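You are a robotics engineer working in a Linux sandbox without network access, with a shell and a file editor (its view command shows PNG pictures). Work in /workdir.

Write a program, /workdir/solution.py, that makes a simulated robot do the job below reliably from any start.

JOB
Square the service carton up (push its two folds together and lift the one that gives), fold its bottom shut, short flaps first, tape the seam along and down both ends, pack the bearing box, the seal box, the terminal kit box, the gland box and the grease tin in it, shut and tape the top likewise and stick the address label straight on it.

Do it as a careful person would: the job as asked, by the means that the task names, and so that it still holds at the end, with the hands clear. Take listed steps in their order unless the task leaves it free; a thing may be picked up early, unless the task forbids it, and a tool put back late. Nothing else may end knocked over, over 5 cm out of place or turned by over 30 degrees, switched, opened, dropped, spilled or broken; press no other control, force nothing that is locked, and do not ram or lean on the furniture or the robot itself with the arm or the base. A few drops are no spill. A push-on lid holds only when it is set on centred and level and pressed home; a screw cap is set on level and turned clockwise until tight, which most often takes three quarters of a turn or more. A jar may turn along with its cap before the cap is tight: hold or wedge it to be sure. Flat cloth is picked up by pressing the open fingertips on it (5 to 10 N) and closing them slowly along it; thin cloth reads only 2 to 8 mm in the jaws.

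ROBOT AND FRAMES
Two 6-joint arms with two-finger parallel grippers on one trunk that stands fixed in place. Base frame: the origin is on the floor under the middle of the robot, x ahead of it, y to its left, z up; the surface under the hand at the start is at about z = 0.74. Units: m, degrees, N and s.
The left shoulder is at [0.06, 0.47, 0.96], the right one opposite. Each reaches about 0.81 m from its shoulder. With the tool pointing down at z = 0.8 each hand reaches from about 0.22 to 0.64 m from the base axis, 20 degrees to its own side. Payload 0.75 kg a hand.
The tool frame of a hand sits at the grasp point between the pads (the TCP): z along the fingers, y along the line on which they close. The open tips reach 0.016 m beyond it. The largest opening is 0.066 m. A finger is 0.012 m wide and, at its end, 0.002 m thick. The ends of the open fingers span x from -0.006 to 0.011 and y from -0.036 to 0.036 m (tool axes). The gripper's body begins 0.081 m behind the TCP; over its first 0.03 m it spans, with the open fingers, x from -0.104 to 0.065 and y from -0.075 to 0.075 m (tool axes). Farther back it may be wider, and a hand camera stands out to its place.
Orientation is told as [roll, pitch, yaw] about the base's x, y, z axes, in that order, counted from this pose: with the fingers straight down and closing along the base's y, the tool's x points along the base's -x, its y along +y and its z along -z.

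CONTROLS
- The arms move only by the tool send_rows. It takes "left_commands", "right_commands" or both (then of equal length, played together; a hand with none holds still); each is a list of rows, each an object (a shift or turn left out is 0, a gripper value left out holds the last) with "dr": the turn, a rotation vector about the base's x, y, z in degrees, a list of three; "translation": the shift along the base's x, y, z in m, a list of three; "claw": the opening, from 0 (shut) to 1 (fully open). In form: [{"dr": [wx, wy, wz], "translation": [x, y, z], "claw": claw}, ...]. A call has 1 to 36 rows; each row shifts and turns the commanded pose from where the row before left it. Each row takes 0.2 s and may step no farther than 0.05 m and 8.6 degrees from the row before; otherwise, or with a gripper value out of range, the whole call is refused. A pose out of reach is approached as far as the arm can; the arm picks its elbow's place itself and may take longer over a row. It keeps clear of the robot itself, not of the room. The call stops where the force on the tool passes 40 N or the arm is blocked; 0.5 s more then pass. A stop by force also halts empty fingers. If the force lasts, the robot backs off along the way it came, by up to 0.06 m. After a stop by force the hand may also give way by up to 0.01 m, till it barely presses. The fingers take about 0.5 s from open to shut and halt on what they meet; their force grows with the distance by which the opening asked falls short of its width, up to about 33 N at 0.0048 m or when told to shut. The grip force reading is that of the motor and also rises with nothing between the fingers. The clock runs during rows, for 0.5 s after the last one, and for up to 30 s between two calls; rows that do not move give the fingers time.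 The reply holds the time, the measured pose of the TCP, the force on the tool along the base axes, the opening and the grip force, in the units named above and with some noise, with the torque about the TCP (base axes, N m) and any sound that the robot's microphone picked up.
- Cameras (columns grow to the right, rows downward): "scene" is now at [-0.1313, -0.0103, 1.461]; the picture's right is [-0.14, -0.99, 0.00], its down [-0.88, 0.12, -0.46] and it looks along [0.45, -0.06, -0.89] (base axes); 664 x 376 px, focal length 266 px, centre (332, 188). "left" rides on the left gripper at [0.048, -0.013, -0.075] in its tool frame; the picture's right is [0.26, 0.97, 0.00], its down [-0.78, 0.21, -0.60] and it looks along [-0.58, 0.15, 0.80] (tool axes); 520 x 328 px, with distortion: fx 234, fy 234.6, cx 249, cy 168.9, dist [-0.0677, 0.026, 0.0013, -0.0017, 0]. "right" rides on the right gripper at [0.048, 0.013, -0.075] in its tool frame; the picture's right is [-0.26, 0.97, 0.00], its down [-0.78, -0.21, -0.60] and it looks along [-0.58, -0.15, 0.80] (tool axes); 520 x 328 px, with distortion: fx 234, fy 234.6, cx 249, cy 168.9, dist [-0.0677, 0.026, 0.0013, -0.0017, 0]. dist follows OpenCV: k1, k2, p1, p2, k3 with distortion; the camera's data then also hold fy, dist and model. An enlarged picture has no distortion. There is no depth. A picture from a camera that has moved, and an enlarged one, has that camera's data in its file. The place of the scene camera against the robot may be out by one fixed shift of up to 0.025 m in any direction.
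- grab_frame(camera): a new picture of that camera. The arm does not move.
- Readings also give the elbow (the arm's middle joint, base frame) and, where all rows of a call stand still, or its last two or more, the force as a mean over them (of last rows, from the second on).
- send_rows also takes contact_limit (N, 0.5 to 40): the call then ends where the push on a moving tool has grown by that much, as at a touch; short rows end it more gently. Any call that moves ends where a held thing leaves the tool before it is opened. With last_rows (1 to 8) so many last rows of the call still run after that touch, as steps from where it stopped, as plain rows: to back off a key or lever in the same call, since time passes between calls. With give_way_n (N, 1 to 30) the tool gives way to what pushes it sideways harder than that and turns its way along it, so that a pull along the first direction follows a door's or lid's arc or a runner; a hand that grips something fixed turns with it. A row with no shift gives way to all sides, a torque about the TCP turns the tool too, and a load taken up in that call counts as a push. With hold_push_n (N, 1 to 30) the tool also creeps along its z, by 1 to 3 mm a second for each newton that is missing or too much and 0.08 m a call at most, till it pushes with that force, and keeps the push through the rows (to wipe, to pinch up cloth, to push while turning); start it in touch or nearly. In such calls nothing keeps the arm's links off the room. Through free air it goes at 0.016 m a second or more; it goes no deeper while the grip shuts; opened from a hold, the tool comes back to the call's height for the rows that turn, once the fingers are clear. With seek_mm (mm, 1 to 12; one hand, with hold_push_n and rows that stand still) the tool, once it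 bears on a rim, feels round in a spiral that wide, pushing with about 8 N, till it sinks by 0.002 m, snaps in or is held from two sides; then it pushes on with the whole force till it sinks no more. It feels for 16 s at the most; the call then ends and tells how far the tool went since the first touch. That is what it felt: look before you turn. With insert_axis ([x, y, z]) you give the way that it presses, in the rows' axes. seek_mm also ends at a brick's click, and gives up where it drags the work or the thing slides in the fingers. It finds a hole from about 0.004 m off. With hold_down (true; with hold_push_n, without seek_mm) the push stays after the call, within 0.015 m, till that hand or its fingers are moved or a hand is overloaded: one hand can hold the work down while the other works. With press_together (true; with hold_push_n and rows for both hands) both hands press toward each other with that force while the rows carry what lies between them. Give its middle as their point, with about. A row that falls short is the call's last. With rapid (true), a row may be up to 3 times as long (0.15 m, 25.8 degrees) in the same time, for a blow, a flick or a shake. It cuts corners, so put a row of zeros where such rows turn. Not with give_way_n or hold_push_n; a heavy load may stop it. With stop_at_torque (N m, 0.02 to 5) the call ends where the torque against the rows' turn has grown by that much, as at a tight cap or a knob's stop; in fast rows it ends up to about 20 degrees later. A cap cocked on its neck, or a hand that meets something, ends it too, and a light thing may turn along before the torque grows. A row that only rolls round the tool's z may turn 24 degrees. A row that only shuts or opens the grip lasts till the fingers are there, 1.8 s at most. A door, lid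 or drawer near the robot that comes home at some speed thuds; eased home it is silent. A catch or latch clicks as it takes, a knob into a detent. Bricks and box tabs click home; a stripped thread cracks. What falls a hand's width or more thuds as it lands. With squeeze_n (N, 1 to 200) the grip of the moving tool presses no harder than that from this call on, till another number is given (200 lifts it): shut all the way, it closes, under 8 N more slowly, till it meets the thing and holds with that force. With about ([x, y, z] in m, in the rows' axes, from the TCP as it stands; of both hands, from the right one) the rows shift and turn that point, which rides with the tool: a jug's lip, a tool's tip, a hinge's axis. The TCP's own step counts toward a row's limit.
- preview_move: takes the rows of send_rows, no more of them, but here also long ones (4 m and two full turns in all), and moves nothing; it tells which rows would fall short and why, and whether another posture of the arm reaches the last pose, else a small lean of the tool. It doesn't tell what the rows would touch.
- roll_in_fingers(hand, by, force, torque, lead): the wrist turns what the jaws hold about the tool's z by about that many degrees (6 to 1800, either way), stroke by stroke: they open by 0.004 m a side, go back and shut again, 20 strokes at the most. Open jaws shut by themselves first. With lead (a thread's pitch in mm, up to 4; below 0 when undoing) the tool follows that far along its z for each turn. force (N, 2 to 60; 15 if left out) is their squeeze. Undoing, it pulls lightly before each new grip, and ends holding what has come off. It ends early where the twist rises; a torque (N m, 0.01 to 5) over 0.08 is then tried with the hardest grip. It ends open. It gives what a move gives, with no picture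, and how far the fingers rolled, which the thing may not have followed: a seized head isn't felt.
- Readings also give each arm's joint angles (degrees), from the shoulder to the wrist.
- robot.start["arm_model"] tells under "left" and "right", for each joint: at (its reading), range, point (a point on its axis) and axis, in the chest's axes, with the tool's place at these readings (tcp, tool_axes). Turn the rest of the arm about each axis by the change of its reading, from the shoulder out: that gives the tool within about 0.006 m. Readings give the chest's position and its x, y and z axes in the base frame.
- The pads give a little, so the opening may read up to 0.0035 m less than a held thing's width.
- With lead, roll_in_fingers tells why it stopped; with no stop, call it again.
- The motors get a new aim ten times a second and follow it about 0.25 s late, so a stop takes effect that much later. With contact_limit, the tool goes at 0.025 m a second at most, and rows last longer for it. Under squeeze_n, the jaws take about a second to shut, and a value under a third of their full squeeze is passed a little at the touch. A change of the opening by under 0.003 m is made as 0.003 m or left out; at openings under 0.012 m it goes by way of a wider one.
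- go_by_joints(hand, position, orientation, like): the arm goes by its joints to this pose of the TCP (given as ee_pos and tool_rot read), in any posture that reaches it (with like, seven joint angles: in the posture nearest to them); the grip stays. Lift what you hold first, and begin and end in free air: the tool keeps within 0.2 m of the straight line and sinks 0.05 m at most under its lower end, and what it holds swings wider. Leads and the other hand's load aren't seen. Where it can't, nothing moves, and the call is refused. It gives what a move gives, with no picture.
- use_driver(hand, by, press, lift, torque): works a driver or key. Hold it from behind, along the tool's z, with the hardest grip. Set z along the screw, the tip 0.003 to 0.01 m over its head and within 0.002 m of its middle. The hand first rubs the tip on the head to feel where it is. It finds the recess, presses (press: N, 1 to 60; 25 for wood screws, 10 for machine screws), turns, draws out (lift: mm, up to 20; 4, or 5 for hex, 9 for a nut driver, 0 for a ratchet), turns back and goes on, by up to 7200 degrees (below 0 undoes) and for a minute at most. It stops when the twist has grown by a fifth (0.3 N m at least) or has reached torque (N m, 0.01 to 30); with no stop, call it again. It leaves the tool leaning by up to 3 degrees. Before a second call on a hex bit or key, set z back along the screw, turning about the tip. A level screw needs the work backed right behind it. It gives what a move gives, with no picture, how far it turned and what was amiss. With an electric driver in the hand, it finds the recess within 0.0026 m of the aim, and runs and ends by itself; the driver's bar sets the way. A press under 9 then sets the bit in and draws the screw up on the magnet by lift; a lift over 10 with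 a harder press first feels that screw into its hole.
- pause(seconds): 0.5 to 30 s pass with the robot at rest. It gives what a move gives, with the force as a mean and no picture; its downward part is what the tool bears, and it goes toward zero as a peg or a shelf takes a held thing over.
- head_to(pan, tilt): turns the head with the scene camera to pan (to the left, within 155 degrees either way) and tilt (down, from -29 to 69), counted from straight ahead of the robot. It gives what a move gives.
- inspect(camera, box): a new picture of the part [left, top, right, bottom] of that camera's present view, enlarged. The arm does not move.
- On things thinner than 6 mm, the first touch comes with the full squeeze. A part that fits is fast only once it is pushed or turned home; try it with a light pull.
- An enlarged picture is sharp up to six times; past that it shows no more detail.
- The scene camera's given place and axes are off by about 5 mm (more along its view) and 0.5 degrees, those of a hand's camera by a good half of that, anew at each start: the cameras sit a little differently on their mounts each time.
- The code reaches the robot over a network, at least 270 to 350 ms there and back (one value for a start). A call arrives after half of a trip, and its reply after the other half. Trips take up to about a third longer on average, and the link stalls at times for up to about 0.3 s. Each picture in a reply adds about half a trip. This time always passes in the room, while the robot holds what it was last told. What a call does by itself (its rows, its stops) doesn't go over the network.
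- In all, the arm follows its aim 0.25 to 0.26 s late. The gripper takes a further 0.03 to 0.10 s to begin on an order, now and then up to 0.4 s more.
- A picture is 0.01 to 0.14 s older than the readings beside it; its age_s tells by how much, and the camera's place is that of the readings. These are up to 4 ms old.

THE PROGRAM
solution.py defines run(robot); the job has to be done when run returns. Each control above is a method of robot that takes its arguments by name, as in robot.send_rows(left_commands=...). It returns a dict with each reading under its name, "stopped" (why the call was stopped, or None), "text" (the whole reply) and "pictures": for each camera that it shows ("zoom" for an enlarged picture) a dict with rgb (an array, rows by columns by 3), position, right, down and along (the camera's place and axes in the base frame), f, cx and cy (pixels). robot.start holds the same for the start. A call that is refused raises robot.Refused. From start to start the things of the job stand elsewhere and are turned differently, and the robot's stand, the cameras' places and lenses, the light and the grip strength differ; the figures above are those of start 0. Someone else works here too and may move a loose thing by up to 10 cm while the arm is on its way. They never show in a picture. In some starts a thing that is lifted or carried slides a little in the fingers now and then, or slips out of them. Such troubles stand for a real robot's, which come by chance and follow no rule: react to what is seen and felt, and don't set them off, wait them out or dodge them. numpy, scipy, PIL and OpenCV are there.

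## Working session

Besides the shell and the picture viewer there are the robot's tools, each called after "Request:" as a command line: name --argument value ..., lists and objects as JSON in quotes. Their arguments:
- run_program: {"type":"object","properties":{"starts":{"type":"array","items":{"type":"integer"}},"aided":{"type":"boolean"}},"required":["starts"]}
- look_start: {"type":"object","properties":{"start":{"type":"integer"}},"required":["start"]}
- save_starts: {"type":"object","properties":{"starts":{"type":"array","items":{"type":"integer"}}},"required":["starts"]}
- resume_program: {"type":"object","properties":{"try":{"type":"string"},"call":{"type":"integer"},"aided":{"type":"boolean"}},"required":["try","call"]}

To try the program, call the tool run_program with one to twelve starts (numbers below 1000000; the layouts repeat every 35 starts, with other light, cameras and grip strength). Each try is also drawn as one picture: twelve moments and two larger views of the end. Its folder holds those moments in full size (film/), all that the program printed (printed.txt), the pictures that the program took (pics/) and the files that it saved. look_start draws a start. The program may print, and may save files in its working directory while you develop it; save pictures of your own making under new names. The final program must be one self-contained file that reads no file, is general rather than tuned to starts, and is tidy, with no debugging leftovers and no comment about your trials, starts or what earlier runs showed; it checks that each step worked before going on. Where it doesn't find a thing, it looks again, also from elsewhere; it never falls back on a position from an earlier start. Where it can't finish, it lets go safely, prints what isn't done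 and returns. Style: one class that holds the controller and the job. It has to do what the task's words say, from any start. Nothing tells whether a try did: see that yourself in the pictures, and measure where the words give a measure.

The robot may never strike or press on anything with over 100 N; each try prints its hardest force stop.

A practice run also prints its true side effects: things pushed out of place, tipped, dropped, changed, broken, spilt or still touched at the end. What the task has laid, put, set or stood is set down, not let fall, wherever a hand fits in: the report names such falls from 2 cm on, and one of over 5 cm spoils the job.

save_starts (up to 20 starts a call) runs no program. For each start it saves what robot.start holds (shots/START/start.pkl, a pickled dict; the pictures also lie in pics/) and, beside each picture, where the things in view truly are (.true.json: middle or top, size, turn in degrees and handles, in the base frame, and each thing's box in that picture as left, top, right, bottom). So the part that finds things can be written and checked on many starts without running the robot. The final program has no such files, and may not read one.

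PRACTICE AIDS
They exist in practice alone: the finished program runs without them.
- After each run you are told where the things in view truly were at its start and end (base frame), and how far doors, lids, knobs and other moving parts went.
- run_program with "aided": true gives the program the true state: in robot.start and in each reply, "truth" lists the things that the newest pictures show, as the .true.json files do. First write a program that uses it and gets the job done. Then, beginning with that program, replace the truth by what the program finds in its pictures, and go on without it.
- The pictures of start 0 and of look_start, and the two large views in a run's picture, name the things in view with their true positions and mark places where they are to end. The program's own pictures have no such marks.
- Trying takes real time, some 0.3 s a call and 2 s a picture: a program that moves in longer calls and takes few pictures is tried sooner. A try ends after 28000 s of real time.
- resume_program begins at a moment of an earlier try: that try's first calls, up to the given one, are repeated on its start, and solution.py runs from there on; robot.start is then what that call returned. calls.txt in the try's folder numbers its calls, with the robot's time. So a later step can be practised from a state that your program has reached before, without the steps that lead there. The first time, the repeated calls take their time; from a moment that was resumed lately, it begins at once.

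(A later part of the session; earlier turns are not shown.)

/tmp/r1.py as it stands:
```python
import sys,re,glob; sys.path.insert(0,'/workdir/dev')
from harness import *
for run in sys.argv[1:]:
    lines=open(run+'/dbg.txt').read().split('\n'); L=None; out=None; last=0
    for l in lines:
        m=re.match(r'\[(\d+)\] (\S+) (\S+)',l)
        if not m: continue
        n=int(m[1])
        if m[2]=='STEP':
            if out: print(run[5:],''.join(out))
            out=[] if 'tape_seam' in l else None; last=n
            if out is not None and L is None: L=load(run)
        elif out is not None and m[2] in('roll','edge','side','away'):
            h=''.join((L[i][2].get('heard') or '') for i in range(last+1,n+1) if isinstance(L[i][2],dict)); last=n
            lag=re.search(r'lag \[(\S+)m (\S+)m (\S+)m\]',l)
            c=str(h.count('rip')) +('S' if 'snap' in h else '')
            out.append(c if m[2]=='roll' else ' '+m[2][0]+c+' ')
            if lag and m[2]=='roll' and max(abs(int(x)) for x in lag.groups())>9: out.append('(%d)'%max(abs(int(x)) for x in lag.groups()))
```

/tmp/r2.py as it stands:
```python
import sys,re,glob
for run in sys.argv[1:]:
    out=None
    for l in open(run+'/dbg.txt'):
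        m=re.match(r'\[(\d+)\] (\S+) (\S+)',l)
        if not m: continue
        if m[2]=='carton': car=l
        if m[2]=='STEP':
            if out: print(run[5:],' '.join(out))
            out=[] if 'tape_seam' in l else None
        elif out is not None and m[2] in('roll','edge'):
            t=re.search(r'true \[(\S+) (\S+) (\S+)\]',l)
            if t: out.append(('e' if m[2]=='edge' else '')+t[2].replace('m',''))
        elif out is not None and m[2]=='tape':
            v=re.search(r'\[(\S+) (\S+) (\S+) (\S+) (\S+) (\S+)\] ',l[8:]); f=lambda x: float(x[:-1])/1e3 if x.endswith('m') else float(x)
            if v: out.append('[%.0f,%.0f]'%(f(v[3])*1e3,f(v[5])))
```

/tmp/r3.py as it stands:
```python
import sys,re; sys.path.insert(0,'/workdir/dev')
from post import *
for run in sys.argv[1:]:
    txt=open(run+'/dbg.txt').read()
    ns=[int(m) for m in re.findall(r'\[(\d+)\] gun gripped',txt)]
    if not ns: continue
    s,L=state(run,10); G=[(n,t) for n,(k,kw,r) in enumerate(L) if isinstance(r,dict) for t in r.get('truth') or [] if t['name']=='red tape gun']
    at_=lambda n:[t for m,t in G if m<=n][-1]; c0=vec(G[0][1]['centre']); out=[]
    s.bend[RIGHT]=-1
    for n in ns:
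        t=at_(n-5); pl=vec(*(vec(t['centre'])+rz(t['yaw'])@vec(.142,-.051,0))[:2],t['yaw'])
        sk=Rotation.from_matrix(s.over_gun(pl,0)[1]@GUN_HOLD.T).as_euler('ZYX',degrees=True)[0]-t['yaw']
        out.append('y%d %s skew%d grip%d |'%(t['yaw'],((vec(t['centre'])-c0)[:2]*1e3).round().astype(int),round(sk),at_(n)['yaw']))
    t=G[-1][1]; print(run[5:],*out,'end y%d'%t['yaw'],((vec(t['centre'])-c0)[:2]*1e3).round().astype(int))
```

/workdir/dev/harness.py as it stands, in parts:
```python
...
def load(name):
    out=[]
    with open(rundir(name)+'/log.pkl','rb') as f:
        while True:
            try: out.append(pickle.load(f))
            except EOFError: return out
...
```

Request:
run_program --starts '[36,39,41,42,43,44]' --aided true

```text
start 36: the program ran to its end; ended at 2039 s after 1051 calls; force stops 0; side effects: none; picture: runs/116_start36/film.png
truly, at the start (base frame, m): service carton middle [0.436, -0.015, 0.742], turned -88.0 degrees; bearing box middle [0.27, 0.386, 0.757], turned 71.0 degrees; service carton inside top [0.391, -0.016, 0.828], turned -88.0 degrees; seal box middle [0.282, 0.243, 0.752], turned 47.0 degrees; terminal kit box middle [0.392, 0.251, 0.758], turned 99.0 degrees; gland box middle [0.41, 0.327, 0.756], turned -100.0 degrees; grease tin middle [0.256, -0.391, 0.758], turned -98.0 degrees; address label middle [0.508, 0.214, 0.815], turned -101.0 degrees; label feeder middle [0.534, 0.209, 0.777], turned -101.0 degrees; service carton left bottom flap middle [0.345, 0.017, 0.749], turned to 0.0 degrees (shut 90.0, open 0.0); service carton front bottom flap middle [0.342, -0.018, 0.742], turned to 0.0 degrees (shut 90.0, open 0.0); service carton back bottom flap middle [0.348, -0.188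, 0.752], turned to 0.0 degrees (shut 90.0, open 0.0); service carton left wall middle [0.435, 0.02, 0.749], turned to 2.0 degrees (shut 90.0, open 0.0); service carton back wall middle [0.442, -0.185, 0.752], turned to 178.0 degrees (shut 90.0, open 0.0); parcel tape roll middle [0.44, 0.465, 0.764], turned -90.0 degrees; service carton left top flap middle [0.525, 0.023, 0.749], turned to 0.0 degrees (shut 90.0, open 0.0)
truly, at the end (base frame, m): service carton middle [0.311, -0.141, 0.792], turned 153.0 degrees; address label middle [0.332, -0.103, 0.845], turned -117.0 degrees; service carton front top flap middle [0.33, -0.102, 0.843], turned to 90.2 degrees (shut 90.0, open 0.0); service carton left top flap middle [0.423, -0.099, 0.839], turned to 90.0 degrees (shut 90.0, open 0.0); service carton right top flap middle [0.281, -0.031, 0.839], turned to 90.0 degrees (shut 90.0, open 0.0); service carton back top flap middle [0.375, -0.027, 0.843], turned to 89.9 degrees (shut 90.0, open 0.0); service carton left wall middle [0.461, -0.119, 0.792], turned to 92.1 degrees (shut 90.0, open 0.0); service carton right wall middle [0.244, -0.01, 0.792], turned to 92.1 degrees (shut 90.0, open 0.0); red tape gun middle [0.474, -0.404, 0.769], turned 30.0 degrees; service carton back wall middle [0.394, 0.011, 0.792], turned to 87.9 degrees (shut 90.0, open 0.0); label feeder middle [0.534, 0.209, 0.777], turned -101.0 degrees; parcel tape roll middle [0.44, 0.465, 0.764], turned -90.0 degrees
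truly, parts that move: service carton left bottom flap turns from 90 (shut) to 0 (open) degrees: 0 at the start, -39.4 to 151.8 on the way, 89.7 at the end; service carton front bottom flap turns from 90 (shut) to 0 (open) degrees: 0 at the start, -0.5 to 90.3 on the way, 90 at the end; service carton back bottom flap turns from 90 (shut) to 0 (open) degrees: 0 at the start, 0 to 90.3 on the way, 90 at the end; service carton left wall turns from 90 (shut) to 0 (open) degrees: 2 at the start, 2 to 135 on the way, 92.1 at the end; service carton back wall turns from 90 (shut) to 0 (open) degrees: 178 at the start, 45 to 178 on the way, 87.9 at the end; service carton left top flap turns from 90 (shut) to 0 (open) degrees: 0 at the start, -0.2 to 131.7 on the way, 90 at the end; service carton front top flap turns from 90 (shut) to 0 (open) degrees: 0 at the start, -73.1 to 90.3 on the way, 90.2 at the end; service carton right bottom flap turns from 90 (shut) to 0 (open) degrees: -0 at the start, -39.9 to 151.7 on the way, 89.7 at the end
END 32

start 39: the program ran to its end; ended at 2324 s after 1164 calls; force stops 0; side effects: none; picture: runs/116_start39/film.png
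truly, at the start (base frame, m): service carton middle [0.403, 0.017, 0.742], turned -98.0 degrees; bearing box middle [0.237, 0.078, 0.757], turned 92.0 degrees; service carton inside top [0.359, 0.024, 0.828], turned -98.0 degrees; seal box middle [0.306, 0.234, 0.752], turned 57.0 degrees; terminal kit box middle [0.421, 0.223, 0.758], turned 55.0 degrees; gland box middle [0.389, 0.332, 0.756], turned -64.0 degrees; grease tin middle [0.282, -0.336, 0.758], turned -59.0 degrees; address label middle [0.566, 0.184, 0.815], turned -82.0 degrees; service carton back bottom flap middle [0.286, -0.138, 0.752], turned to 0.0 degrees (shut 90.0, open 0.0); service carton front bottom flap middle [0.31, 0.03, 0.742], turned to 0.0 degrees (shut 90.0, open 0.0); service carton back wall middle [0.379, -0.151, 0.752], turned to 178.0 degrees (shut 90.0, open 0.0); service carton left bottom flap middle [0.319, 0.065, 0.749], turned to 0.0 degrees (shut 90.0, open 0.0); service carton left wall middle [0.408, 0.052, 0.749], turned to 2.0 degrees (shut 90.0, open 0.0); service carton back top flap middle [0.472, -0.164, 0.752], turned to 0.0 degrees (shut 90.0, open 0.0); service carton front top flap middle [0.496, 0.004, 0.742], turned to 0.0 degrees (shut 90.0, open 0.0); service carton left top flap middle [0.497, 0.039, 0.749], turned to 0.0 degrees (shut 90.0, open 0.0)
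truly, at the end (base frame, m): service carton middle [0.321, -0.144, 0.792], turned 153.0 degrees; address label middle [0.342, -0.105, 0.845], turned -117.0 degrees; service carton front top flap middle [0.341, -0.105, 0.843], turned to 90.2 degrees (shut 90.0, open 0.0); service carton left top flap middle [0.428, -0.103, 0.839], turned to 90.0 degrees (shut 90.0, open 0.0); service carton right top flap middle [0.289, -0.028, 0.839], turned to 90.0 degrees (shut 90.0, open 0.0); service carton back top flap middle [0.375, -0.025, 0.843], turned to 89.9 degrees (shut 90.0, open 0.0); service carton left wall middle [0.467, -0.121, 0.792], turned to 87.7 degrees (shut 90.0, open 0.0); red tape gun middle [0.417, -0.408, 0.769], turned 26.0 degrees; service carton right wall middle [0.25, -0.009, 0.792], turned to 87.7 degrees (shut 90.0, open 0.0); service carton back wall middle [0.395, 0.013, 0.792], turned to 92.3 degrees (shut 90.0, open 0.0); parcel tape roll middle [0.44, 0.465, 0.764], turned -90.0 degrees
truly, parts that move: service carton back bottom flap turns from 90 (shut) to 0 (open) degrees: 0 at the start, 0 to 90.4 on the way, 90 at the end; service carton front bottom flap turns from 90 (shut) to 0 (open) degrees: 0 at the start, 0 to 90.4 on the way, 90 at the end; service carton back wall turns from 90 (shut) to 0 (open) degrees: 178 at the start, 45 to 178 on the way, 92.3 at the end; service carton left bottom flap turns from 90 (shut) to 0 (open) degrees: 0 at the start, -39.1 to 151.8 on the way, 89.7 at the end; service carton left wall turns from 90 (shut) to 0 (open) degrees: 2 at the start, 2 to 135 on the way, 87.7 at the end; service carton back top flap turns from 90 (shut) to 0 (open) degrees: 0 at the start, -28.8 to 90.3 on the way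, 89.9 at the end; service carton front top flap turns from 90 (shut) to 0 (open) degrees: 0 at the start, -73.3 to 90.3 on the way, 90.2 at the end; service carton left top flap turns from 90 (shut) to 0 (open) degrees: 0 at the start, -0.7 to 131.7 on the way, 90 at the end
END 32

start 41: the program ran to its end; ended at 2122 s after 1071 calls; force stops 0; side effects: none; picture: runs/116_start41/film.png
truly, at the start (base frame, m): service carton middle [0.417, -0.001, 0.742], turned -99.0 degrees; bearing box middle [0.415, 0.254, 0.757], turned -90.0 degrees; service carton inside top [0.373, 0.006, 0.828], turned -99.0 degrees; seal box middle [0.491, 0.376, 0.752], turned -146.0 degrees; terminal kit box middle [0.615, 0.081, 0.758], turned 119.0 degrees; gland box middle [0.328, 0.357, 0.756], turned -91.0 degrees; grease tin middle [0.303, -0.321, 0.758], turned -98.0 degrees; address label middle [0.622, 0.298, 0.815], turned -96.0 degrees; service carton back bottom flap middle [0.298, -0.154, 0.752], turned to 0.0 degrees (shut 90.0, open 0.0); service carton left bottom flap middle [0.333, 0.048, 0.749], turned to 0.0 degrees (shut 90.0, open 0.0); service carton front bottom flap middle [0.324, 0.014, 0.742], turned to 0.0 degrees (shut 90.0, open 0.0); service carton left wall middle [0.422, 0.034, 0.749], turned to 2.0 degrees (shut 90.0, open 0.0); service carton back wall middle [0.391, -0.169, 0.752], turned to 178.0 degrees (shut 90.0, open 0.0); service carton left top flap middle [0.511, 0.02, 0.749], turned to 0.0 degrees (shut 90.0, open 0.0); service carton back top flap middle [0.484, -0.183, 0.752], turned to 0.0 degrees (shut 90.0, open 0.0); service carton front top flap middle [0.51, -0.015, 0.742], turned to 0.0 degrees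 (shut 90.0, open 0.0)
truly, at the end (base frame, m): service carton middle [0.312, -0.137, 0.792], turned 152.0 degrees; address label middle [0.333, -0.101, 0.845], turned -118.0 degrees; service carton front top flap middle [0.332, -0.099, 0.843], turned to 90.2 degrees (shut 90.0, open 0.0); service carton left top flap middle [0.426, -0.097, 0.839], turned to 89.9 degrees (shut 90.0, open 0.0); service carton right top flap middle [0.285, -0.027, 0.839], turned to 89.9 degrees (shut 90.0, open 0.0); service carton back top flap middle [0.378, -0.025, 0.843], turned to 89.9 degrees (shut 90.0, open 0.0); service carton left wall middle [0.463, -0.119, 0.792], turned to 92.1 degrees (shut 90.0, open 0.0); service carton right wall middle [0.248, -0.005, 0.792], turned to 92.1 degrees (shut 90.0, open 0.0); service carton back wall middle [0.399, 0.013, 0.792], turned to 87.9 degrees (shut 90.0, open 0.0)
truly, parts that move: service carton back bottom flap turns from 90 (shut) to 0 (open) degrees: 0 at the start, 0 to 90.3 on the way, 89.8 at the end; service carton left bottom flap turns from 90 (shut) to 0 (open) degrees: 0 at the start, -40.4 to 151.9 on the way, 89.7 at the end; service carton front bottom flap turns from 90 (shut) to 0 (open) degrees: 0 at the start, -0.9 to 90.4 on the way, 90 at the end; service carton left wall turns from 90 (shut) to 0 (open) degrees: 2 at the start, 2 to 135 on the way, 92.1 at the end; service carton back wall turns from 90 (shut) to 0 (open) degrees: 178 at the start, 45 to 178 on the way, 87.9 at the end; service carton left top flap turns from 90 (shut) to 0 (open) degrees: 0 at the start, -0.1 to 131.7 on the way, 89.9 at the end; service carton back top flap turns from 90 (shut) to 0 (open) degrees: 0 at the start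, -28.7 to 90.3 on the way, 89.9 at the end; service carton front top flap turns from 90 (shut) to 0 (open) degrees: 0 at the start, -73.3 to 90.3 on the way, 90.2 at the end
END 32

start 42: the program ran to its end; ended at 2125 s after 1058 calls; force stops 0; side effects: none; picture: runs/116_start42/film.png
truly, at the start (base frame, m): service carton middle [0.382, -0.019, 0.742], turned -77.0 degrees; bearing box middle [0.423, 0.303, 0.757], turned 73.0 degrees; service carton inside top [0.338, -0.029, 0.828], turned -77.0 degrees; seal box middle [0.326, 0.26, 0.752], turned 171.0 degrees; terminal kit box middle [0.567, 0.087, 0.758], turned 3.0 degrees; gland box middle [0.33, 0.166, 0.756], turned 176.0 degrees; grease tin middle [0.308, -0.379, 0.758], turned -93.0 degrees; address label middle [0.512, 0.317, 0.815], turned -92.0 degrees; service carton back bottom flap middle [0.329, -0.206, 0.752], turned to 0.0 degrees (shut 90.0, open 0.0); label feeder middle [0.538, 0.316, 0.777], turned -92.0 degrees; service carton left wall middle [0.374, 0.015, 0.749], turned to 2.0 degrees (shut 90.0, open 0.0); service carton left top flap middle [0.461, 0.036, 0.749], turned to 0.0 degrees (shut 90.0, open 0.0); service carton back wall middle [0.42, -0.184, 0.752], turned to 178.0 degrees (shut 90.0, open 0.0); service carton front bottom flap middle [0.29, -0.04, 0.742], turned to 0.0 degrees (shut 90.0, open 0.0); service carton left bottom flap middle [0.286, -0.005, 0.749], turned to 0.0 degrees (shut 90.0, open 0.0); service carton front top flap middle [0.473, 0.002, 0.742], turned to 0.0 degrees (shut 90.0, open 0.0)
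truly, at the end (base frame, m): service carton middle [0.31, -0.139, 0.792], turned 153.0 degrees; address label middle [0.331, -0.101, 0.845], turned -117.0 degrees; service carton front top flap middle [0.33, -0.101, 0.843], turned to 90.3 degrees (shut 90.0, open 0.0); service carton left top flap middle [0.421, -0.097, 0.839], turned to 90.0 degrees (shut 90.0, open 0.0); service carton right top flap middle [0.28, -0.028, 0.839], turned to 90.0 degrees (shut 90.0, open 0.0); service carton back top flap middle [0.372, -0.024, 0.843], turned to 89.8 degrees (shut 90.0, open 0.0); service carton left wall middle [0.46, -0.117, 0.792], turned to 91.1 degrees (shut 90.0, open 0.0); service carton right wall middle [0.242, -0.007, 0.792], turned to 91.1 degrees (shut 90.0, open 0.0); red tape gun middle [0.476, -0.395, 0.769], turned 6.0 degrees; service carton back wall middle [0.392, 0.014, 0.792], turned to 88.9 degrees (shut 90.0, open 0.0); label feeder middle [0.538, 0.316, 0.777], turned -92.0 degrees
truly, parts that move: service carton back bottom flap turns from 90 (shut) to 0 (open) degrees: 0 at the start, 0 to 90.3 on the way, 90 at the end; service carton left wall turns from 90 (shut) to 0 (open) degrees: 2 at the start, 2 to 135 on the way, 91.1 at the end; service carton left top flap turns from 90 (shut) to 0 (open) degrees: 0 at the start, 0 to 131.7 on the way, 90 at the end; service carton back wall turns from 90 (shut) to 0 (open) degrees: 178 at the start, 45 to 178 on the way, 88.9 at the end; service carton front bottom flap turns from 90 (shut) to 0 (open) degrees: 0 at the start, -0.2 to 90.4 on the way, 90 at the end; service carton left bottom flap turns from 90 (shut) to 0 (open) degrees: 0 at the start, -39.5 to 152.1 on the way, 89.7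 at the end; service carton front top flap turns from 90 (shut) to 0 (open) degrees: 0 at the start, -73.5 to 90.3 on the way, 90.3 at the end; service carton back top flap turns from 90 (shut) to 0 (open) degrees: 0 at the start, -28.9 to 90.3 on the way, 89.8 at the end
END 32

start 43: the program ran to its end; ended at 2163 s after 1077 calls; force stops 0; side effects: none; picture: runs/116_start43/film.png
truly, at the start (base frame, m): service carton middle [0.36, 0.01, 0.742], turned -90.0 degrees; bearing box middle [0.323, 0.222, 0.757], turned -94.0 degrees; service carton inside top [0.315, 0.01, 0.828], turned -90.0 degrees; seal box middle [0.372, 0.327, 0.752], turned 172.0 degrees; terminal kit box middle [0.452, 0.225, 0.758], turned 142.0 degrees; gland box middle [0.493, 0.373, 0.756], turned -169.0 degrees; grease tin middle [0.309, -0.328, 0.758], turned -105.0 degrees; address label middle [0.601, 0.214, 0.815], turned -111.0 degrees; service carton back bottom flap middle [0.266, -0.16, 0.752], turned to 0.0 degrees (shut 90.0, open 0.0); service carton front bottom flap middle [0.266, 0.01, 0.742], turned to 0.0 degrees (shut 90.0, open 0.0); service carton back wall middle [0.36, -0.16, 0.752], turned to 178.0 degrees (shut 90.0, open 0.0); service carton left bottom flap middle [0.27, 0.045, 0.749], turned to 0.0 degrees (shut 90.0, open 0.0); service carton left wall middle [0.36, 0.045, 0.749], turned to 2.0 degrees (shut 90.0, open 0.0); label feeder middle [0.625, 0.204, 0.777], turned -111.0 degrees; service carton back top flap middle [0.454, -0.16, 0.752], turned to 0.0 degrees (shut 90.0, open 0.0); parcel tape roll middle [0.49, 0.515, 0.764], turned -90.0 degrees
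truly, at the end (base frame, m): service carton middle [0.323, -0.145, 0.792], turned 156.0 degrees; address label middle [0.342, -0.105, 0.845], turned -115.0 degrees; service carton front top flap middle [0.341, -0.106, 0.843], turned to 90.2 degrees (shut 90.0, open 0.0); service carton left top flap middle [0.432, -0.098, 0.839], turned to 90.0 degrees (shut 90.0, open 0.0); service carton right top flap middle [0.288, -0.035, 0.839], turned to 90.0 degrees (shut 90.0, open 0.0); service carton back top flap middle [0.38, -0.028, 0.843], turned to 89.8 degrees (shut 90.0, open 0.0); service carton left wall middle [0.471, -0.117, 0.792], turned to 91.0 degrees (shut 90.0, open 0.0); red tape gun middle [0.472, -0.385, 0.769], turned 26.0 degrees; service carton right wall middle [0.25, -0.016, 0.792], turned to 91.0 degrees (shut 90.0, open 0.0); service carton back wall middle [0.398, 0.012, 0.792], turned to 89.0 degrees (shut 90.0, open 0.0)
truly, parts that move: service carton back bottom flap turns from 90 (shut) to 0 (open) degrees: 0 at the start, 0 to 90.4 on the way, 90 at the end; service carton front bottom flap turns from 90 (shut) to 0 (open) degrees: 0 at the start, -0.6 to 90.3 on the way, 90 at the end; service carton back wall turns from 90 (shut) to 0 (open) degrees: 178 at the start, 45 to 178 on the way, 89 at the end; service carton left bottom flap turns from 90 (shut) to 0 (open) degrees: 0 at the start, -40.4 to 151.9 on the way, 89.7 at the end; service carton left wall turns from 90 (shut) to 0 (open) degrees: 2 at the start, 2 to 135 on the way, 91 at the end; service carton back top flap turns from 90 (shut) to 0 (open) degrees: 0 at the start, -28.3 to 90.3 on the way, 89.8 at the end; service carton front top flap turns from 90 (shut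) to 0 (open) degrees: 0 at the start, -73.7 to 90.3 on the way, 90.2 at the end; service carton left top flap turns from 90 (shut) to 0 (open) degrees: 0 at the start, 0 to 131.7 on the way, 90 at the end
TROUBLE 26 take_gun a move was cut short (stopped in row 9 (right hand): the held thing left the tool; the commanded pose is now the measured one)
END 32

start 44: the program ran to its end; ended at 2044 s after 1035 calls; force stops 0; side effects: none; picture: runs/116_start44/film.png
truly, at the start (base frame, m): service carton middle [0.416, 0.115, 0.742], turned -93.0 degrees; bearing box middle [0.29, 0.298, 0.757], turned 166.0 degrees; service carton inside top [0.371, 0.117, 0.828], turned -93.0 degrees; seal box middle [0.444, 0.499, 0.752], turned 100.0 degrees; terminal kit box middle [0.435, 0.296, 0.758], turned -77.0 degrees; gland box middle [0.28, 0.415, 0.756], turned 21.0 degrees; grease tin middle [0.256, -0.265, 0.758], turned -93.0 degrees; address label middle [0.554, 0.356, 0.815], turned -69.0 degrees; service carton back bottom flap middle [0.312, -0.049, 0.752], turned to 0.0 degrees (shut 90.0, open 0.0); service carton back wall middle [0.406, -0.055, 0.752], turned to 178.0 degrees (shut 90.0, open 0.0); service carton front bottom flap middle [0.322, 0.12, 0.742], turned to 0.0 degrees (shut 90.0, open 0.0); service carton left bottom flap middle [0.328, 0.155, 0.749], turned to 0.0 degrees (shut 90.0, open 0.0); label feeder middle [0.578, 0.365, 0.777], turned -69.0 degrees; service carton left wall middle [0.418, 0.15, 0.749], turned to 2.0 degrees (shut 90.0, open 0.0); service carton back top flap middle [0.5, -0.06, 0.752], turned to 0.0 degrees (shut 90.0, open 0.0); parcel tape roll middle [0.44, 0.615, 0.764], turned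 -90.0 degrees
truly, at the end (base frame, m): service carton middle [0.313, -0.139, 0.792], turned 153.0 degrees; address label middle [0.335, -0.099, 0.845], turned -117.0 degrees; service carton front top flap middle [0.333, -0.1, 0.843], turned to 90.2 degrees (shut 90.0, open 0.0); service carton left top flap middle [0.425, -0.097, 0.839], turned to 89.9 degrees (shut 90.0, open 0.0); service carton right top flap middle [0.284, -0.028, 0.839], turned to 89.9 degrees (shut 90.0, open 0.0); service carton back top flap middle [0.376, -0.024, 0.843], turned to 89.9 degrees (shut 90.0, open 0.0); red tape gun middle [0.439, -0.299, 0.769], turned 12.0 degrees; service carton left wall middle [0.463, -0.118, 0.792], turned to 91.2 degrees (shut 90.0, open 0.0); service carton right wall middle [0.246, -0.007, 0.792], turned to 91.2 degrees (shut 90.0, open 0.0); service carton back wall middle [0.395, 0.014, 0.792], turned to 88.8 degrees (shut 90.0, open 0.0); parcel tape roll middle [0.4, -0.515, 0.764], turned -90.0 degrees
truly, parts that move: service carton back bottom flap turns from 90 (shut) to 0 (open) degrees: 0 at the start, 0 to 90.4 on the way, 90 at the end; service carton back wall turns from 90 (shut) to 0 (open) degrees: 178 at the start, 45 to 178 on the way, 88.8 at the end; service carton front bottom flap turns from 90 (shut) to 0 (open) degrees: 0 at the start, -0.4 to 90.4 on the way, 89.2 at the end; service carton left bottom flap turns from 90 (shut) to 0 (open) degrees: 0 at the start, -39.4 to 151.6 on the way, 89.7 at the end; service carton left wall turns from 90 (shut) to 0 (open) degrees: 2 at the start, 2 to 135 on the way, 91.2 at the end; service carton back top flap turns from 90 (shut) to 0 (open) degrees: 0 at the start, -29.1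 to 90.3 on the way, 89.9 at the end; service carton front top flap turns from 90 (shut) to 0 (open) degrees: 0 at the start, -73.8 to 90.3 on the way, 90.2 at the end; service carton left top flap turns from 90 (shut) to 0 (open) degrees: 0 at the start, -0.1 to 131.7 on the way, 89.9 at the end
END 32
```

```bash
cd /workdir; python3 /tmp/r1.py runs/116_* | cut -c1-120; python3 /tmp/r2.py runs/116_* | sed 's/\[[^]]*\]//g; s/  */ /g' | cut -c1-140; python3 /tmp/r3.py runs/116_* | sed 's/  */ /g'; for r in runs/116_*; do echo $r; grep -E 'TROUBLE|drag|aside|missed|slip' $r/dbg.txt | cut -c1-140 | head -8; done; ls runs/116_start36 runs/116_start36/film | grep -v fit_ | tr '\n' ' '
```

```text
116_start36  e0 1011 e0 1111 s0 211211 e0  e0 111000S a0 
116_start36  e0 1101 e0 1111 s0 211211 e0  e0 111000S a0 
116_start39  e0 1011 e0 1111 s0 211211 e0  e0 111000S a0 
116_start39  e0 111 e0 1121 s0 112111 e0  e0 111000S a0 
116_start41  e0 111 e0 1111 s1 111211 e0  e0 111000S a0 
116_start41  e0 1101 e0 1111 s0 211211 e0  e0 111000S a0 
116_start42  e0 1101 e0 1111 s0 211211 e0  e0 111000S a0 
116_start42  e0 111 e0 1121 s0 111211 e0  e0 111000S a0 
116_start43  e0 111 e0 1111 s0 211211 e0  e0 111000S a0 
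116_start43  e0 111 e0 1111 s0 112111 e0  e0 111000S a0 
116_start44  e0 1101 e0 1111 s0 211211 e0  e0 111000S a0 
116_start44  e0 111 e0 1111 s0 112111 e0  e0 111000S a0 
116_start36 e1 -1 3 1 3 e1 -1 -0 -2 -1 -0 -1 -0 2 -0 1 e-2 e-4 -1 -0 -3 -3 -1 -3 
116_start36 e2 0 2 2 0 e2 -1 0 1 1 3 0 4 4 3 3 e3 e3 4 6 6 5 5 4 
116_start39 e-0 -2 1 0 4 e-2 -3 -2 -1 -0 -1 -3 -4 0 -1 -1 e-2 e-2 1 -0 4 1 2 2 
116_start39 e-1 2 4 5 e-1 -2 -1 -0 0 1 -0 -0 2 4 3 e3 e2 6 8 8 8 10 10 
116_start41 e3 1 2 4 e-1 1 2 3 4 1 -1 -1 -0 -1 -0 e-2 e-2 -0 -0 1 1 3 3 
116_start41 e2 -1 -3 -0 0 e-1 -1 -1 1 -1 -1 -1 2 2 3 1 e5 e2 3 5 5 5 5 4 
116_start42 e-4 -3 -1 -0 0 e-3 -3 -3 -3 -4 -1 -1 2 1 3 4 e2 e0 1 1 0 1 0 1 
116_start42 e2 0 1 2 e1 1 -1 0 -1 1 -1 0 2 2 3 e4 e4 3 4 6 6 7 6 
116_start43 e-0 -6 -3 -2 e4 1 -1 -1 1 2 -2 3 0 1 2 e-1 e-0 3 1 3 2 4 4 
116_start43 e2 2 3 4 e1 -1 2 -1 -1 0 -3 -3 -3 -5 -3 e-5 e-5 -4 -4 -5 -3 -3 -4 
116_start44 e1 -1 0 1 1 e-1 -2 1 0 1 1 -1 1 2 1 4 e3 e1 2 2 3 3 4 3 
116_start44 e3 1 1 4 e1 -2 -0 -2 -0 -0 -1 -2 -0 1 0 e0 e0 4 1 3 1 0 2 
116_start36 y26 [0 0] skew0 grip26 | y29 [ 3 -1] skew0 grip29 | end y30 [1 0]
116_start39 y24 [0 0] skew0 grip24 | y26 [2 0] skew0 grip26 | end y26 [ 5 -1]
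116_start41 y18 [0 0] skew0 grip18 | y21 [11 3] skew0 grip21 | end y21 [49 20]
116_start42 y3 [0 0] skew0 grip2 | y6 [ 0 -2] skew0 grip6 | end y6 [0 0]
116_start43 y22 [0 0] skew0 grip22 | y26 [2 0] skew0 grip26 | y13 [4 4] skew0 grip13 | end y26 [5 3]
116_start44 y-2 [0 0] skew7 grip11 | y14 [-8 7] skew0 grip14 | end y12 [-9 5]
runs/116_start36
[55] drag [437m -12m -87.5] [407m -12m -87.5]
[521] aside seal box [275m 244m 47.2] [521m 360m -103.4] [270 0 0 0 0] [90 0 0 0 0]
runs/116_start39
[51] aside bearing box [233m 77m 92.4] [497m 320m -108.9] [90 20 0 0 0] [90 20 0 0 0]
[499] TROUBLE in fetch the bearing box is not where it was
[553] aside seal box [290m 227m 57.5] [457m 280m -115.6] [270 0 0 0 0] [90 0 0 0 0]
[582] aside seal box [442m 272m 64.7] [457m 280m -115.6] [270 20 -20 0 12m] [90 20 0 0 0]
[610] aside seal box [440m 270m 76.8] [457m 280m -115.6] [270 0 0 0 0] [90 0 0 0 0]
[639] aside seal box [442m 272m 64.1] [457m 280m -115.6] [270 10 -20 0 0] [90 10 0 0 0]
runs/116_start41
[474] TROUBLE in fetch the bearing box is not where it was
[494] TROUBLE in fetch a move was cut short (stopped in row 7 (left hand): the held thing left the tool; the commanded pose is now the measu
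[604] drag out terminal kit box [615m 83m 119.5] [-50m 87m 0] [-34.9 35] 10m 23m
[613] dragged [564m 161m 758m 118 0] | lag 3 7 -5; -2 4 3; | [359m -11m 749m -155 91] bb=88 bt=-7 fb=89 ft=-43 lb=90 rb=90 rw=88
runs/116_start42
[54] drag [383m -16m -76.7] [383m 9m -90]
[582] aside terminal kit box [568m 90m 2.8] [365m 300m -179.1] [270 40 0 0 0] [90 40 0 0 0]
runs/116_start43
[869] TROUBLE a move was cut short (stopped in row 9 (right hand): the held thing left the tool; the commanded pose is now the measured one)
runs/116_start44
[51] aside terminal kit box [436m 295m 282.7] [397m 380m -135] [90 20 0 0 0] [90 20 0 0 0]
runs/116_start36: calls.txt check.pkl dbg.txt film film.png log.pkl pics printed.txt solution.py  runs/116_start36/film: 00_0s.png 01_56s.png 02_135s.png 03_238s.png 04_362s.png 05_561s.png 06_786s.png 07_943s.png 08_1160s.png 09_1501s.png 10_1693s.png 11_2039s.png 
```

View /workdir/runs/116_start39/film.png

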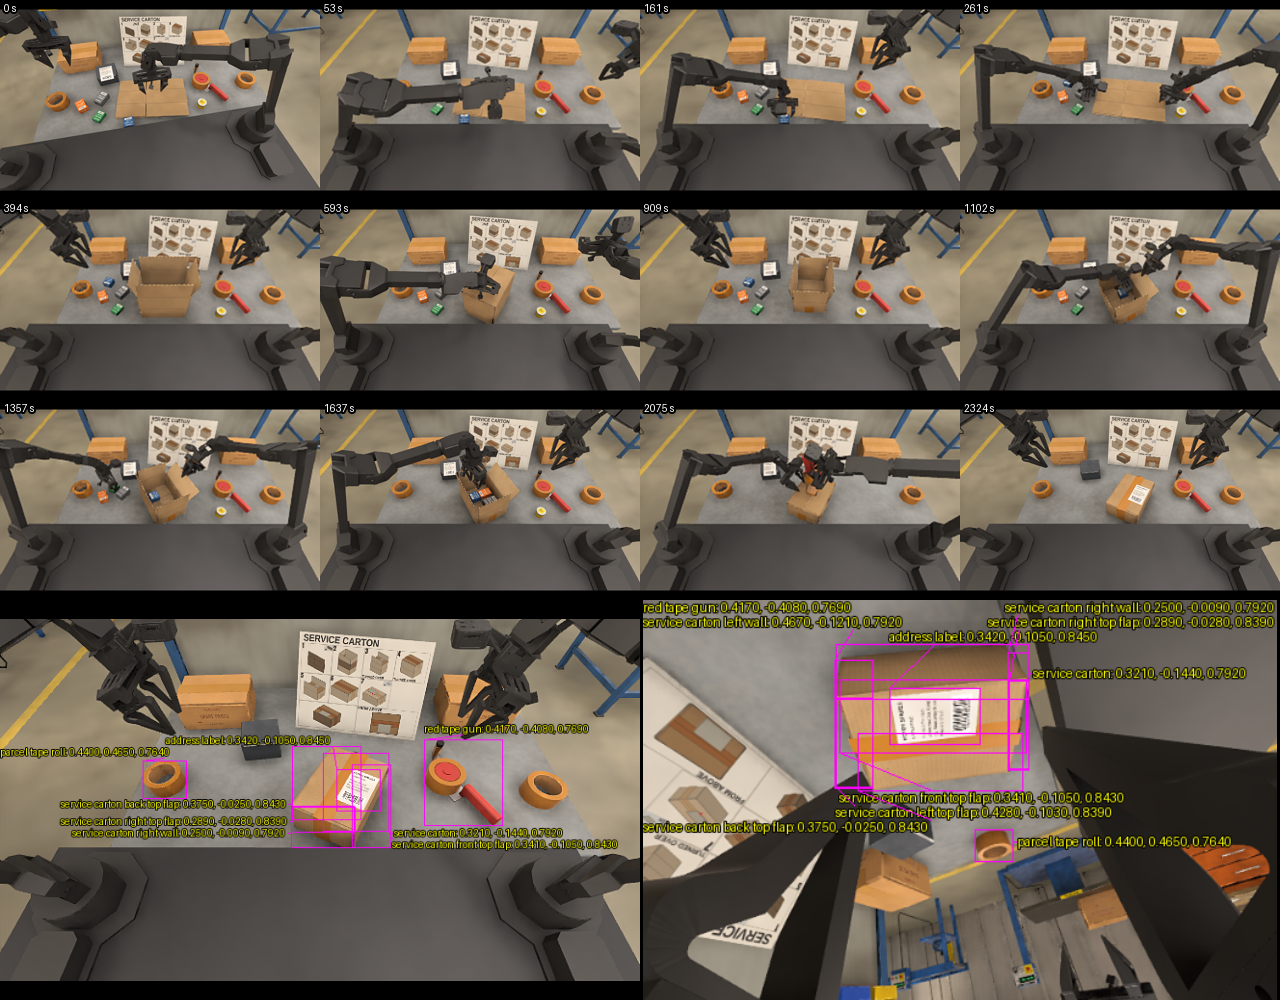

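```bash
cd /workdir && awk '/STEP 17 /{p=1} /STEP 18/{p=0} p' runs/116_start39/dbg.txt | sed 's/ bb=.*//' | cut -c1-170 | head -50; python3 - <<'E'
import sys; sys.path.insert(0,'/workdir/dev')
from harness import *
L=load('/workdir/runs/116_start41')
G=[(n,k,t['centre'],t['yaw'],t['tilt']) for n,(k,kw,r) in enumerate(L) if isinstance(r,dict) for t in r.get('truth') or [] if t['name']=='red tape gun']
print(G[0]); last=None
for g in G[-70:]:
    if g[2]!=last and g[2][2]<.85: print(g)
    last=g[2]
E
grep -E 'STEP (2[6-9]|3)' runs/116_start41/dbg.txt
```

```text
[548] STEP 17 pack_seals t 1113
[553]   seen seal box 917m [290m 227m 57.5] [306m 234m 752m 57 0]
[553]   seen terminal kit box 889m [405m 216m 55] [421m 223m 758m 55 0]
[553]   seen gland box 861m [373m 325m 295.7] [389m 332m 756m -64 0]
[553]   seen address label 923m [549m 178m 278.3] [566m 184m 815m -82 0]
[553] room -1 None
[553] aside seal box [290m 227m 57.5] [457m 280m -115.6] [270 0 0 0 0] [90 0 0 0 0]
[556] over seal box [302m 235m 57.8] 870m [306m 234m 752m 57 0]
[564] gripped 43m | lag -2 2 -0; -3 3 2; | [357m -12m 749m -155 89]
[577] rests at 1m
[579] set | lag 0 0 -1; -3 2 2; | [357m -11m 749m -155 89]
[582]   seen seal box 904m [442m 272m 64.7] [459m 279m 752m 64 0]
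[582]   seen terminal kit box 890m [404m 216m 55.2] [421m 223m 758m 55 0]
[582]   seen gland box 862m [373m 325m 295.7] [389m 332m 756m -64 0]
[582]   seen address label 919m [549m 178m 278.2] [566m 184m 815m -82 0]
[582] room -1m [270 17 0 0 0]
[582] aside seal box [442m 272m 64.7] [457m 280m -115.6] [270 20 -20 0 12m] [90 20 0 0 0]
[585] over seal box [455m 280m 65.2] 855m [459m 279m 752m 64 0]
[592] gripped 47m | lag -1 -1 1; -3 2 2; | [357m -11m 749m -155 89]
[605] rests at -1m
[607] set | lag 2 -0 0; -3 2 2; | [357m -11m 749m -155 89]
[610]   seen seal box 894m [440m 270m 76.8] [457m 277m 752m 76 0]
[610]   seen terminal kit box 890m [401m 210m 54.3] [418m 217m 758m 54 0]
[610]   seen gland box 861m [373m 325m 295.7] [389m 332m 756m -64 0]
[610]   seen address label 920m [549m 178m 278.2] [566m 184m 815m -82 0]
[610] room -1m [270 17 0 0 0]
[610] aside seal box [440m 270m 76.8] [457m 280m -115.6] [270 0 0 0 0] [90 0 0 0 0]
[613] over seal box [453m 278m 77.3] 868m [457m 277m 752m 76 0]
[621] gripped 43m | lag -0 2 0; -4 2 2; | [357m -11m 749m -155 89]
[634] rests at 0m
[636] set | lag 2 -1 -0; -4 2 2; | [357m -11m 749m -155 89]
[639]   seen seal box 891m [442m 272m 64.1] [459m 280m 752m 64 0]
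[639]   seen terminal kit box 889m [401m 210m 54.2] [418m 217m 758m 54 0]
[639]   seen gland box 862m [373m 325m 295.7] [389m 332m 756m -64 0]
[639]   seen address label 921m [549m 178m 278.3] [566m 184m 815m -82 0]
[639] room 1m [270 17 0 0 0]
[639] aside seal box [442m 272m 64.1] [457m 280m -115.6] [270 10 -20 0 0] [90 10 0 0 0]
[642] over seal box [455m 280m 64.6] 860m [459m 280m 752m 64 0]
[649] gripped 48m | lag -1 -0 1; -4 2 2; | [357m -11m 749m -155 89]
[662] rests at -1m
[664] set | lag 1 1 -0; -4 2 2; | [357m -11m 749m -155 89]
[667]   seen seal box 894m [443m 271m 59.7] [460m 278m 752m 59 0]
[667]   seen terminal kit box 887m [401m 210m 54.2] [418m 217m 758m 54 0]
[667]   seen gland box 861m [373m 325m 295.7] [389m 332m 756m -64 0]
[667]   seen address label 920m [549m 178m 278.2] [566m 184m 815m -82 0]
[667] room 2m [270 21 0 0 0]
[670] carton [349m -16m 25.7 3.3 2.5 -45.5 -5.4] [583m 870m] | [357m -11m 749m -155 89]
[673] over seal box [456m 280m 60.3] 858m [460m 278m 752m 59 0]
[681] gripped 43m | lag -2 1 1; -4 2 2; | [357m -11m 749m -155 89]
[684] held [-1m 0m 1m 586m -632m 689m] 867m 43m [458m 277m 974m 59 0]
(2, 'go_by_joints', [0.521, -0.398, 0.769], 18.0, 0)
(1007, 'send_rows', [0.529, -0.399, 0.848], 0.0, 63)
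(1008, 'send_rows', [0.57, -0.379, 0.774], 21.0, 3)
(1009, 'send_rows', [0.57, -0.379, 0.771], 21.0, 3)
(1010, 'send_rows', [0.57, -0.378, 0.769], 21.0, 0)
[124] STEP 3 make_room t 278
[892] STEP 26 take_gun t 1756.4
[915] STEP 27 tape_seam t 1809.4
[1003] STEP 28 put_gun_back t 1937.9
[1014] STEP 29 check_tape t 1972.6
[1022] STEP 30 take_label t 1986.6
[1038] STEP 31 stick_label t 2020.4
```

```bash
cd /workdir && sed -n '122,300p' src/50_pack.py
```

```text
    def in_the_way(self, item):
        return [obstacle for name, obstacle in self.obstacles.items() if name != item.name] + [self.bulk()]

    def grasp_pose(self, item, place, grasp, back=0.):
        heading, slant = rz(place[2] + grasp.turn), spin(X * grasp.roll) @ aim(0, grasp.lean)
        return at(spot(place, item.size[2] - .016 - abs(grasp.roll) * .0001) + heading @ (X * grasp.slide - slant[:, 2] * back),
                  heading @ rz(grasp.skew) @ slant)

    def best_grasp(self, hand, item, place, leans, askew=False):
        """The reachable grasp with most room for the hand, and that room."""
        obstacles, points = self.in_the_way(item), hand_points(item.size[0] + .01)
        turns = range(90, 450, 15 if item is TIN else 90 if item is BEARINGS else 180)
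        options = [(-1, -1, None)]
        slants = ((0, 0), (-20, 0), (20, 0), (0, -20), (0, 20)) if askew else [(0, 0)]
        for turn, lean, slant, slide in product(turns, leans, slants, (-.012, 0, .012) if askew else [0]):
            grasp = Grasp(turn, lean, *slant, slide)
            poses = [self.grasp_pose(item, place, grasp, back) for back in (0, .045)]
            way = poses + [self.above(hand, poses[1])]
            if all(self.reachable(hand, pose) for pose in way) and np.ptp([self.joints(hand, pose) for pose in way], 0).max() < 80:
                cloud = np.concatenate([pose[0] + points @ pose[1].T for pose in poses])
                room = min(clearance(cloud, obstacles), cloud[:, 2].min() - BENCH, .01)
                strain = (abs(lean - leans[0]) / 2 + abs(slide) * 1000 + abs(self.joints(hand, poses[0])[5]) / 30
                          + (abs(grasp.skew) + 2 * abs(grasp.roll)) * (1 + 2 * self.missed.count((item.name, *slant))))
                options.append((room - strain / 10000, room, grasp))
        return max(options)[1:]

    def packing_grasp(self, hand, item, place):
        return self.best_grasp(hand, item, place, item.lean + vec(0, -4, 4, 8))

    def hover(self, hand, item, waypoint):
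        """Brings a hand to a waypoint over an item and gives the item's place, as seen from there."""
        self.travel(**{hand: self.above(hand, waypoint)}, claw=1)
        self.move(**{hand: waypoint}, rest=3)
        place, match = self.locate_print(self.look(hand), item, self.places[item.name])
        self.log('over', item.name, place, match, self.thing(item.name))  #dev
        if match < .65:
            raise Trouble(f'the {item.name} is not where it was')
        self.working_point[hand] = TIP
        return place

    def pick_up(self, hand, item, grasp):
        place, width = self.hover(hand, item, self.grasp_pose(item, self.places[item.name], grasp, .045)), item.size[0]
        self.move(**{hand: self.grasp_pose(item, place, grasp, .024)}, speed=.06,
                  claw=1 if grasp.skew or grasp.roll else min(1, (width + .012) / OPENING))
        self.settle(hand)
        for back in (.01, 0):
            self.move(**{hand: self.grasp_pose(item, place, grasp, back)}, speed=.04)
            if self.lag(hand)[2] < -.005:
                self.missed.append((item.name, grasp.skew, grasp.roll))
                raise Trouble(f'the fingers do not get down beside the {item.name}')
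        self.settle(hand, rounds=1)
        self.grip(0, hand)
        self.note('gripped', self.opening(hand), at=spot(place), radius=.1)  #dev
        if not -.006 < self.opening(hand) - width < (.009 if grasp.skew or grasp.roll else .004):
            self.missed.append((item.name, grasp.skew, grasp.roll))
            raise Trouble(f'the {item.name} is not in the fingers')
        grasp = grasp._replace(skew=grasp.skew * (self.opening(hand) > width + .003))
        point, rotation = self.grasp_pose(item, place, grasp)[:2]
        self.in_hand = (spot(place, item.size[2]) - point) @ rotation, rotation.T @ rz(place[2])
        self.load[hand] = 1, ZERO
        self.shift(**{hand: Z * .05}, speed=.06)
        self.move(**{hand: self.above(hand, self.goal[hand])})
        return grasp

    def measure_held(self, hand, item):
        """Sees how the item sits in the fingers."""
        view, (point, rotation), (origin, axes) = self.look(hand), self.pose(hand), self.in_hand

        def held(values):
            return values[:3] + spin(values[3:]) @ origin, spin(values[3:]) @ axes

        values, match = fit_print(view, item, lambda values: (point + rotation @ held(values)[0], rotation @ held(values)[1]),
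                                  vec(.004, .002, .003, 4, 6, 3))
        self.log('held', values, match, self.opening(hand), self.thing(item.name))  #dev
        if match > .7:
            self.in_hand = held(values)
        elif self.opening(hand) < item.size[0] - .01:
            raise Trouble(f'the {item.name} has slipped out of the fingers')

    def set_down(self, hand, item, routes, floor=0., slide=0.):
        """Lowers the item from the end of one route after another until it reaches the floor, and lets go of it.

        Before that it may slide it along the carton's seam, which pushes its neighbour up.
        """
        def lands(lag):
            self.feel(hand, step=.005, most=.08, lag=lag)
            point, rotation = self.pose(hand)
            height = (point + rotation @ self.middle_in_hand(item))[2] - item.size[2] / 2 - BENCH
            self.log('rests at', height)  #dev
            return height < floor + .011

        for route in routes:
            self.move(**{hand: route}, speed=.08)
            self.settle(hand)
            if lands(.0035) or lands(.007):     # the joints' friction can pass for a light touch
                break
        if slide:
            self.move(**{hand: [shifted(self.goal[hand], rz(self.carton[2]) @ vec(u, 0, .002)) for u in (0, slide)]}, speed=.02)
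            self.settle(hand)
            self.feel(hand)
        if self.opening(hand) < item.size[0] - .01:
            raise Trouble(f'the {item.name} has slipped out of the fingers')
        self.load[hand] = 0, ZERO
        self.grip(min(1, (item.size[0] + .01) / OPENING), hand)
        self.note('set', at=self.goal[hand][0], radius=.12)  #dev

    def middle_in_hand(self, item):
        return self.in_hand[0] - self.in_hand[1][:, 2] * item.size[2] / 2

    def drag_out(self, hand, item):
        """Draws an item that cannot be grasped where it lies into the open, under the shut fingertips."""
        def on_top(place, slant, height=0.):
            return at(spot(place, item.size[2] + height), aim(*slant), -Z * 4 * (height == 0))

        def hand_room(places, slant):
            poses = [on_top(place, slant, height) for place in places for height in (0, .05)]
            return min(clearance(swept(poses, 0), obstacles), .01) - max(self.strain(hand, pose) for pose in poses)

        def merit(end):
            way = np.linspace(start, end, 6)[1:]
            gap = clearance(np.concatenate([placed([base], place)[0] for place in way]), obstacles)
            return (3 * min(gap, hand_room(way, slant), end[0] - self.edge - .05, .005) - np.linalg.norm(end - start) / 50
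                    + max(self.best_grasp(hand, item, end, (20, 10, 0, 30))[0], -.02 - stretch(hand, on_top(end, slant)) / 20))

        start, obstacles = self.places[item.name], self.in_the_way(item)
        base = block(*(np.linspace(-.5, .5, 5) * item.size[axis] for axis in (0, 1)), [0])
        slant = max(product(bearing(spot(start) - shoulder(hand)) + vec(0, -20, 20, -45, 45), range(15, 66, 5)),
                    key=lambda slant: hand_room([start], slant))
        way = max((rz(heading) @ X * length for heading, length in product(range(0, 360, 20), (.04, .07, .1, .13, .16))),
                  key=lambda way: merit(start + way))
        self.log('drag out', item.name, start, way, slant, hand_room([start], slant), merit(start + way))  #dev
        if hand_room([start], slant) < -.005:
            raise Trouble(f'the hand cannot get at the {item.name}')
        start = self.hover(hand, item, on_top(start, slant, .05))
        self.move(**{hand: on_top(start, slant, .012)}, speed=.06, claw=0)
        self.settle(hand)
        self.move(**{hand: on_top(start, slant)}, rows=4)
        self.move(**{hand: on_top(start + way, slant)}, speed=.03)
        self.note('dragged', self.thing(item.name), at=spot(start + way))  #dev
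        self.move(**{hand: [lifted := on_top(start + way, slant, .05), self.above(hand, lifted)]}, speed=.08)

    def put_aside(self, hand, item):
        """Moves an item to a place where it is out of the way and easy to take."""
        room, grasp = self.best_grasp(hand, item, self.places[item.name], (20, 10, 0, 30, 40, 50), True)
        if room < -.004:
            return self.drag_out(hand, item)
        reserved = [(self.site, vec(2, 2, 1) * SWEEP, SWEEP)]
        if self.lies_flat():
            reserved.append((moved(self.carton, .085, self.push_line), vec(.52, .02, .1)))
        if hand == RIGHT:
            reserved.append((moved(self.packing_place(), y=-.05), vec(.28, .25, .1)))
        if GUN.name in self.obstacles:
            reserved.append((moved(self.obstacles[GUN.name][0], -.045, -.09), vec(.2, .2, .1)))
        wanted = vec(.42, .28, 0) if hand == LEFT else vec(self.edge + .07, -.33, 0)
        places = self.free_places(wanted, drum(0, 0, np.hypot(*item.size[:2]) / 2, [0]), .04, self.in_the_way(item) + reserved,
                                  np.arange(self.edge + .055, .53, .02), np.arange(.12, .6, .02) * SIDE[hand])
        for least, place, turn in product((.009, .004), places[:120], (-90, -120, -60, -150)):
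            place[2] = bearing(spot(place) - shoulder(hand)) + turn
            room_there, release = self.best_grasp(hand, item, place, [grasp.lean])
            if release and room_there > min(room, .01) - .005 and self.packing_grasp(hand, item, place)[0] > least:
                break
        else:
            raise Trouble(f'there is no place for the {item.name}')
        self.log('aside', item.name, self.places[item.name], place, grasp, release)  #dev
        grasp = self.pick_up(hand, item, grasp)
        rotation = self.grasp_pose(item, place, release._replace(skew=grasp.skew, roll=grasp.roll / 2))[1]
        over = at(spot(place, item.size[2] + .025), rotation, offset=self.in_hand[0])
        self.travel(**{hand: self.above(hand, over)})
        self.set_down(hand, item, [[over]])
        self.move(**{hand: [shifted(self.goal[hand], Z * .04), self.above(hand, over)]})

    def fetch(self, hand, item):
        """Picks an item up with the fingers leaning as they have to in the carton, after moving it if that takes more room."""
        for attempt in range(7):
            self.survey(hand, [item])
            room, grasp = self.packing_grasp(hand, item, self.places[item.name])
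            self.log('room', room, grasp)  #dev
            try:
                if room < .003 * (attempt == 0) or attempt == 3:
```

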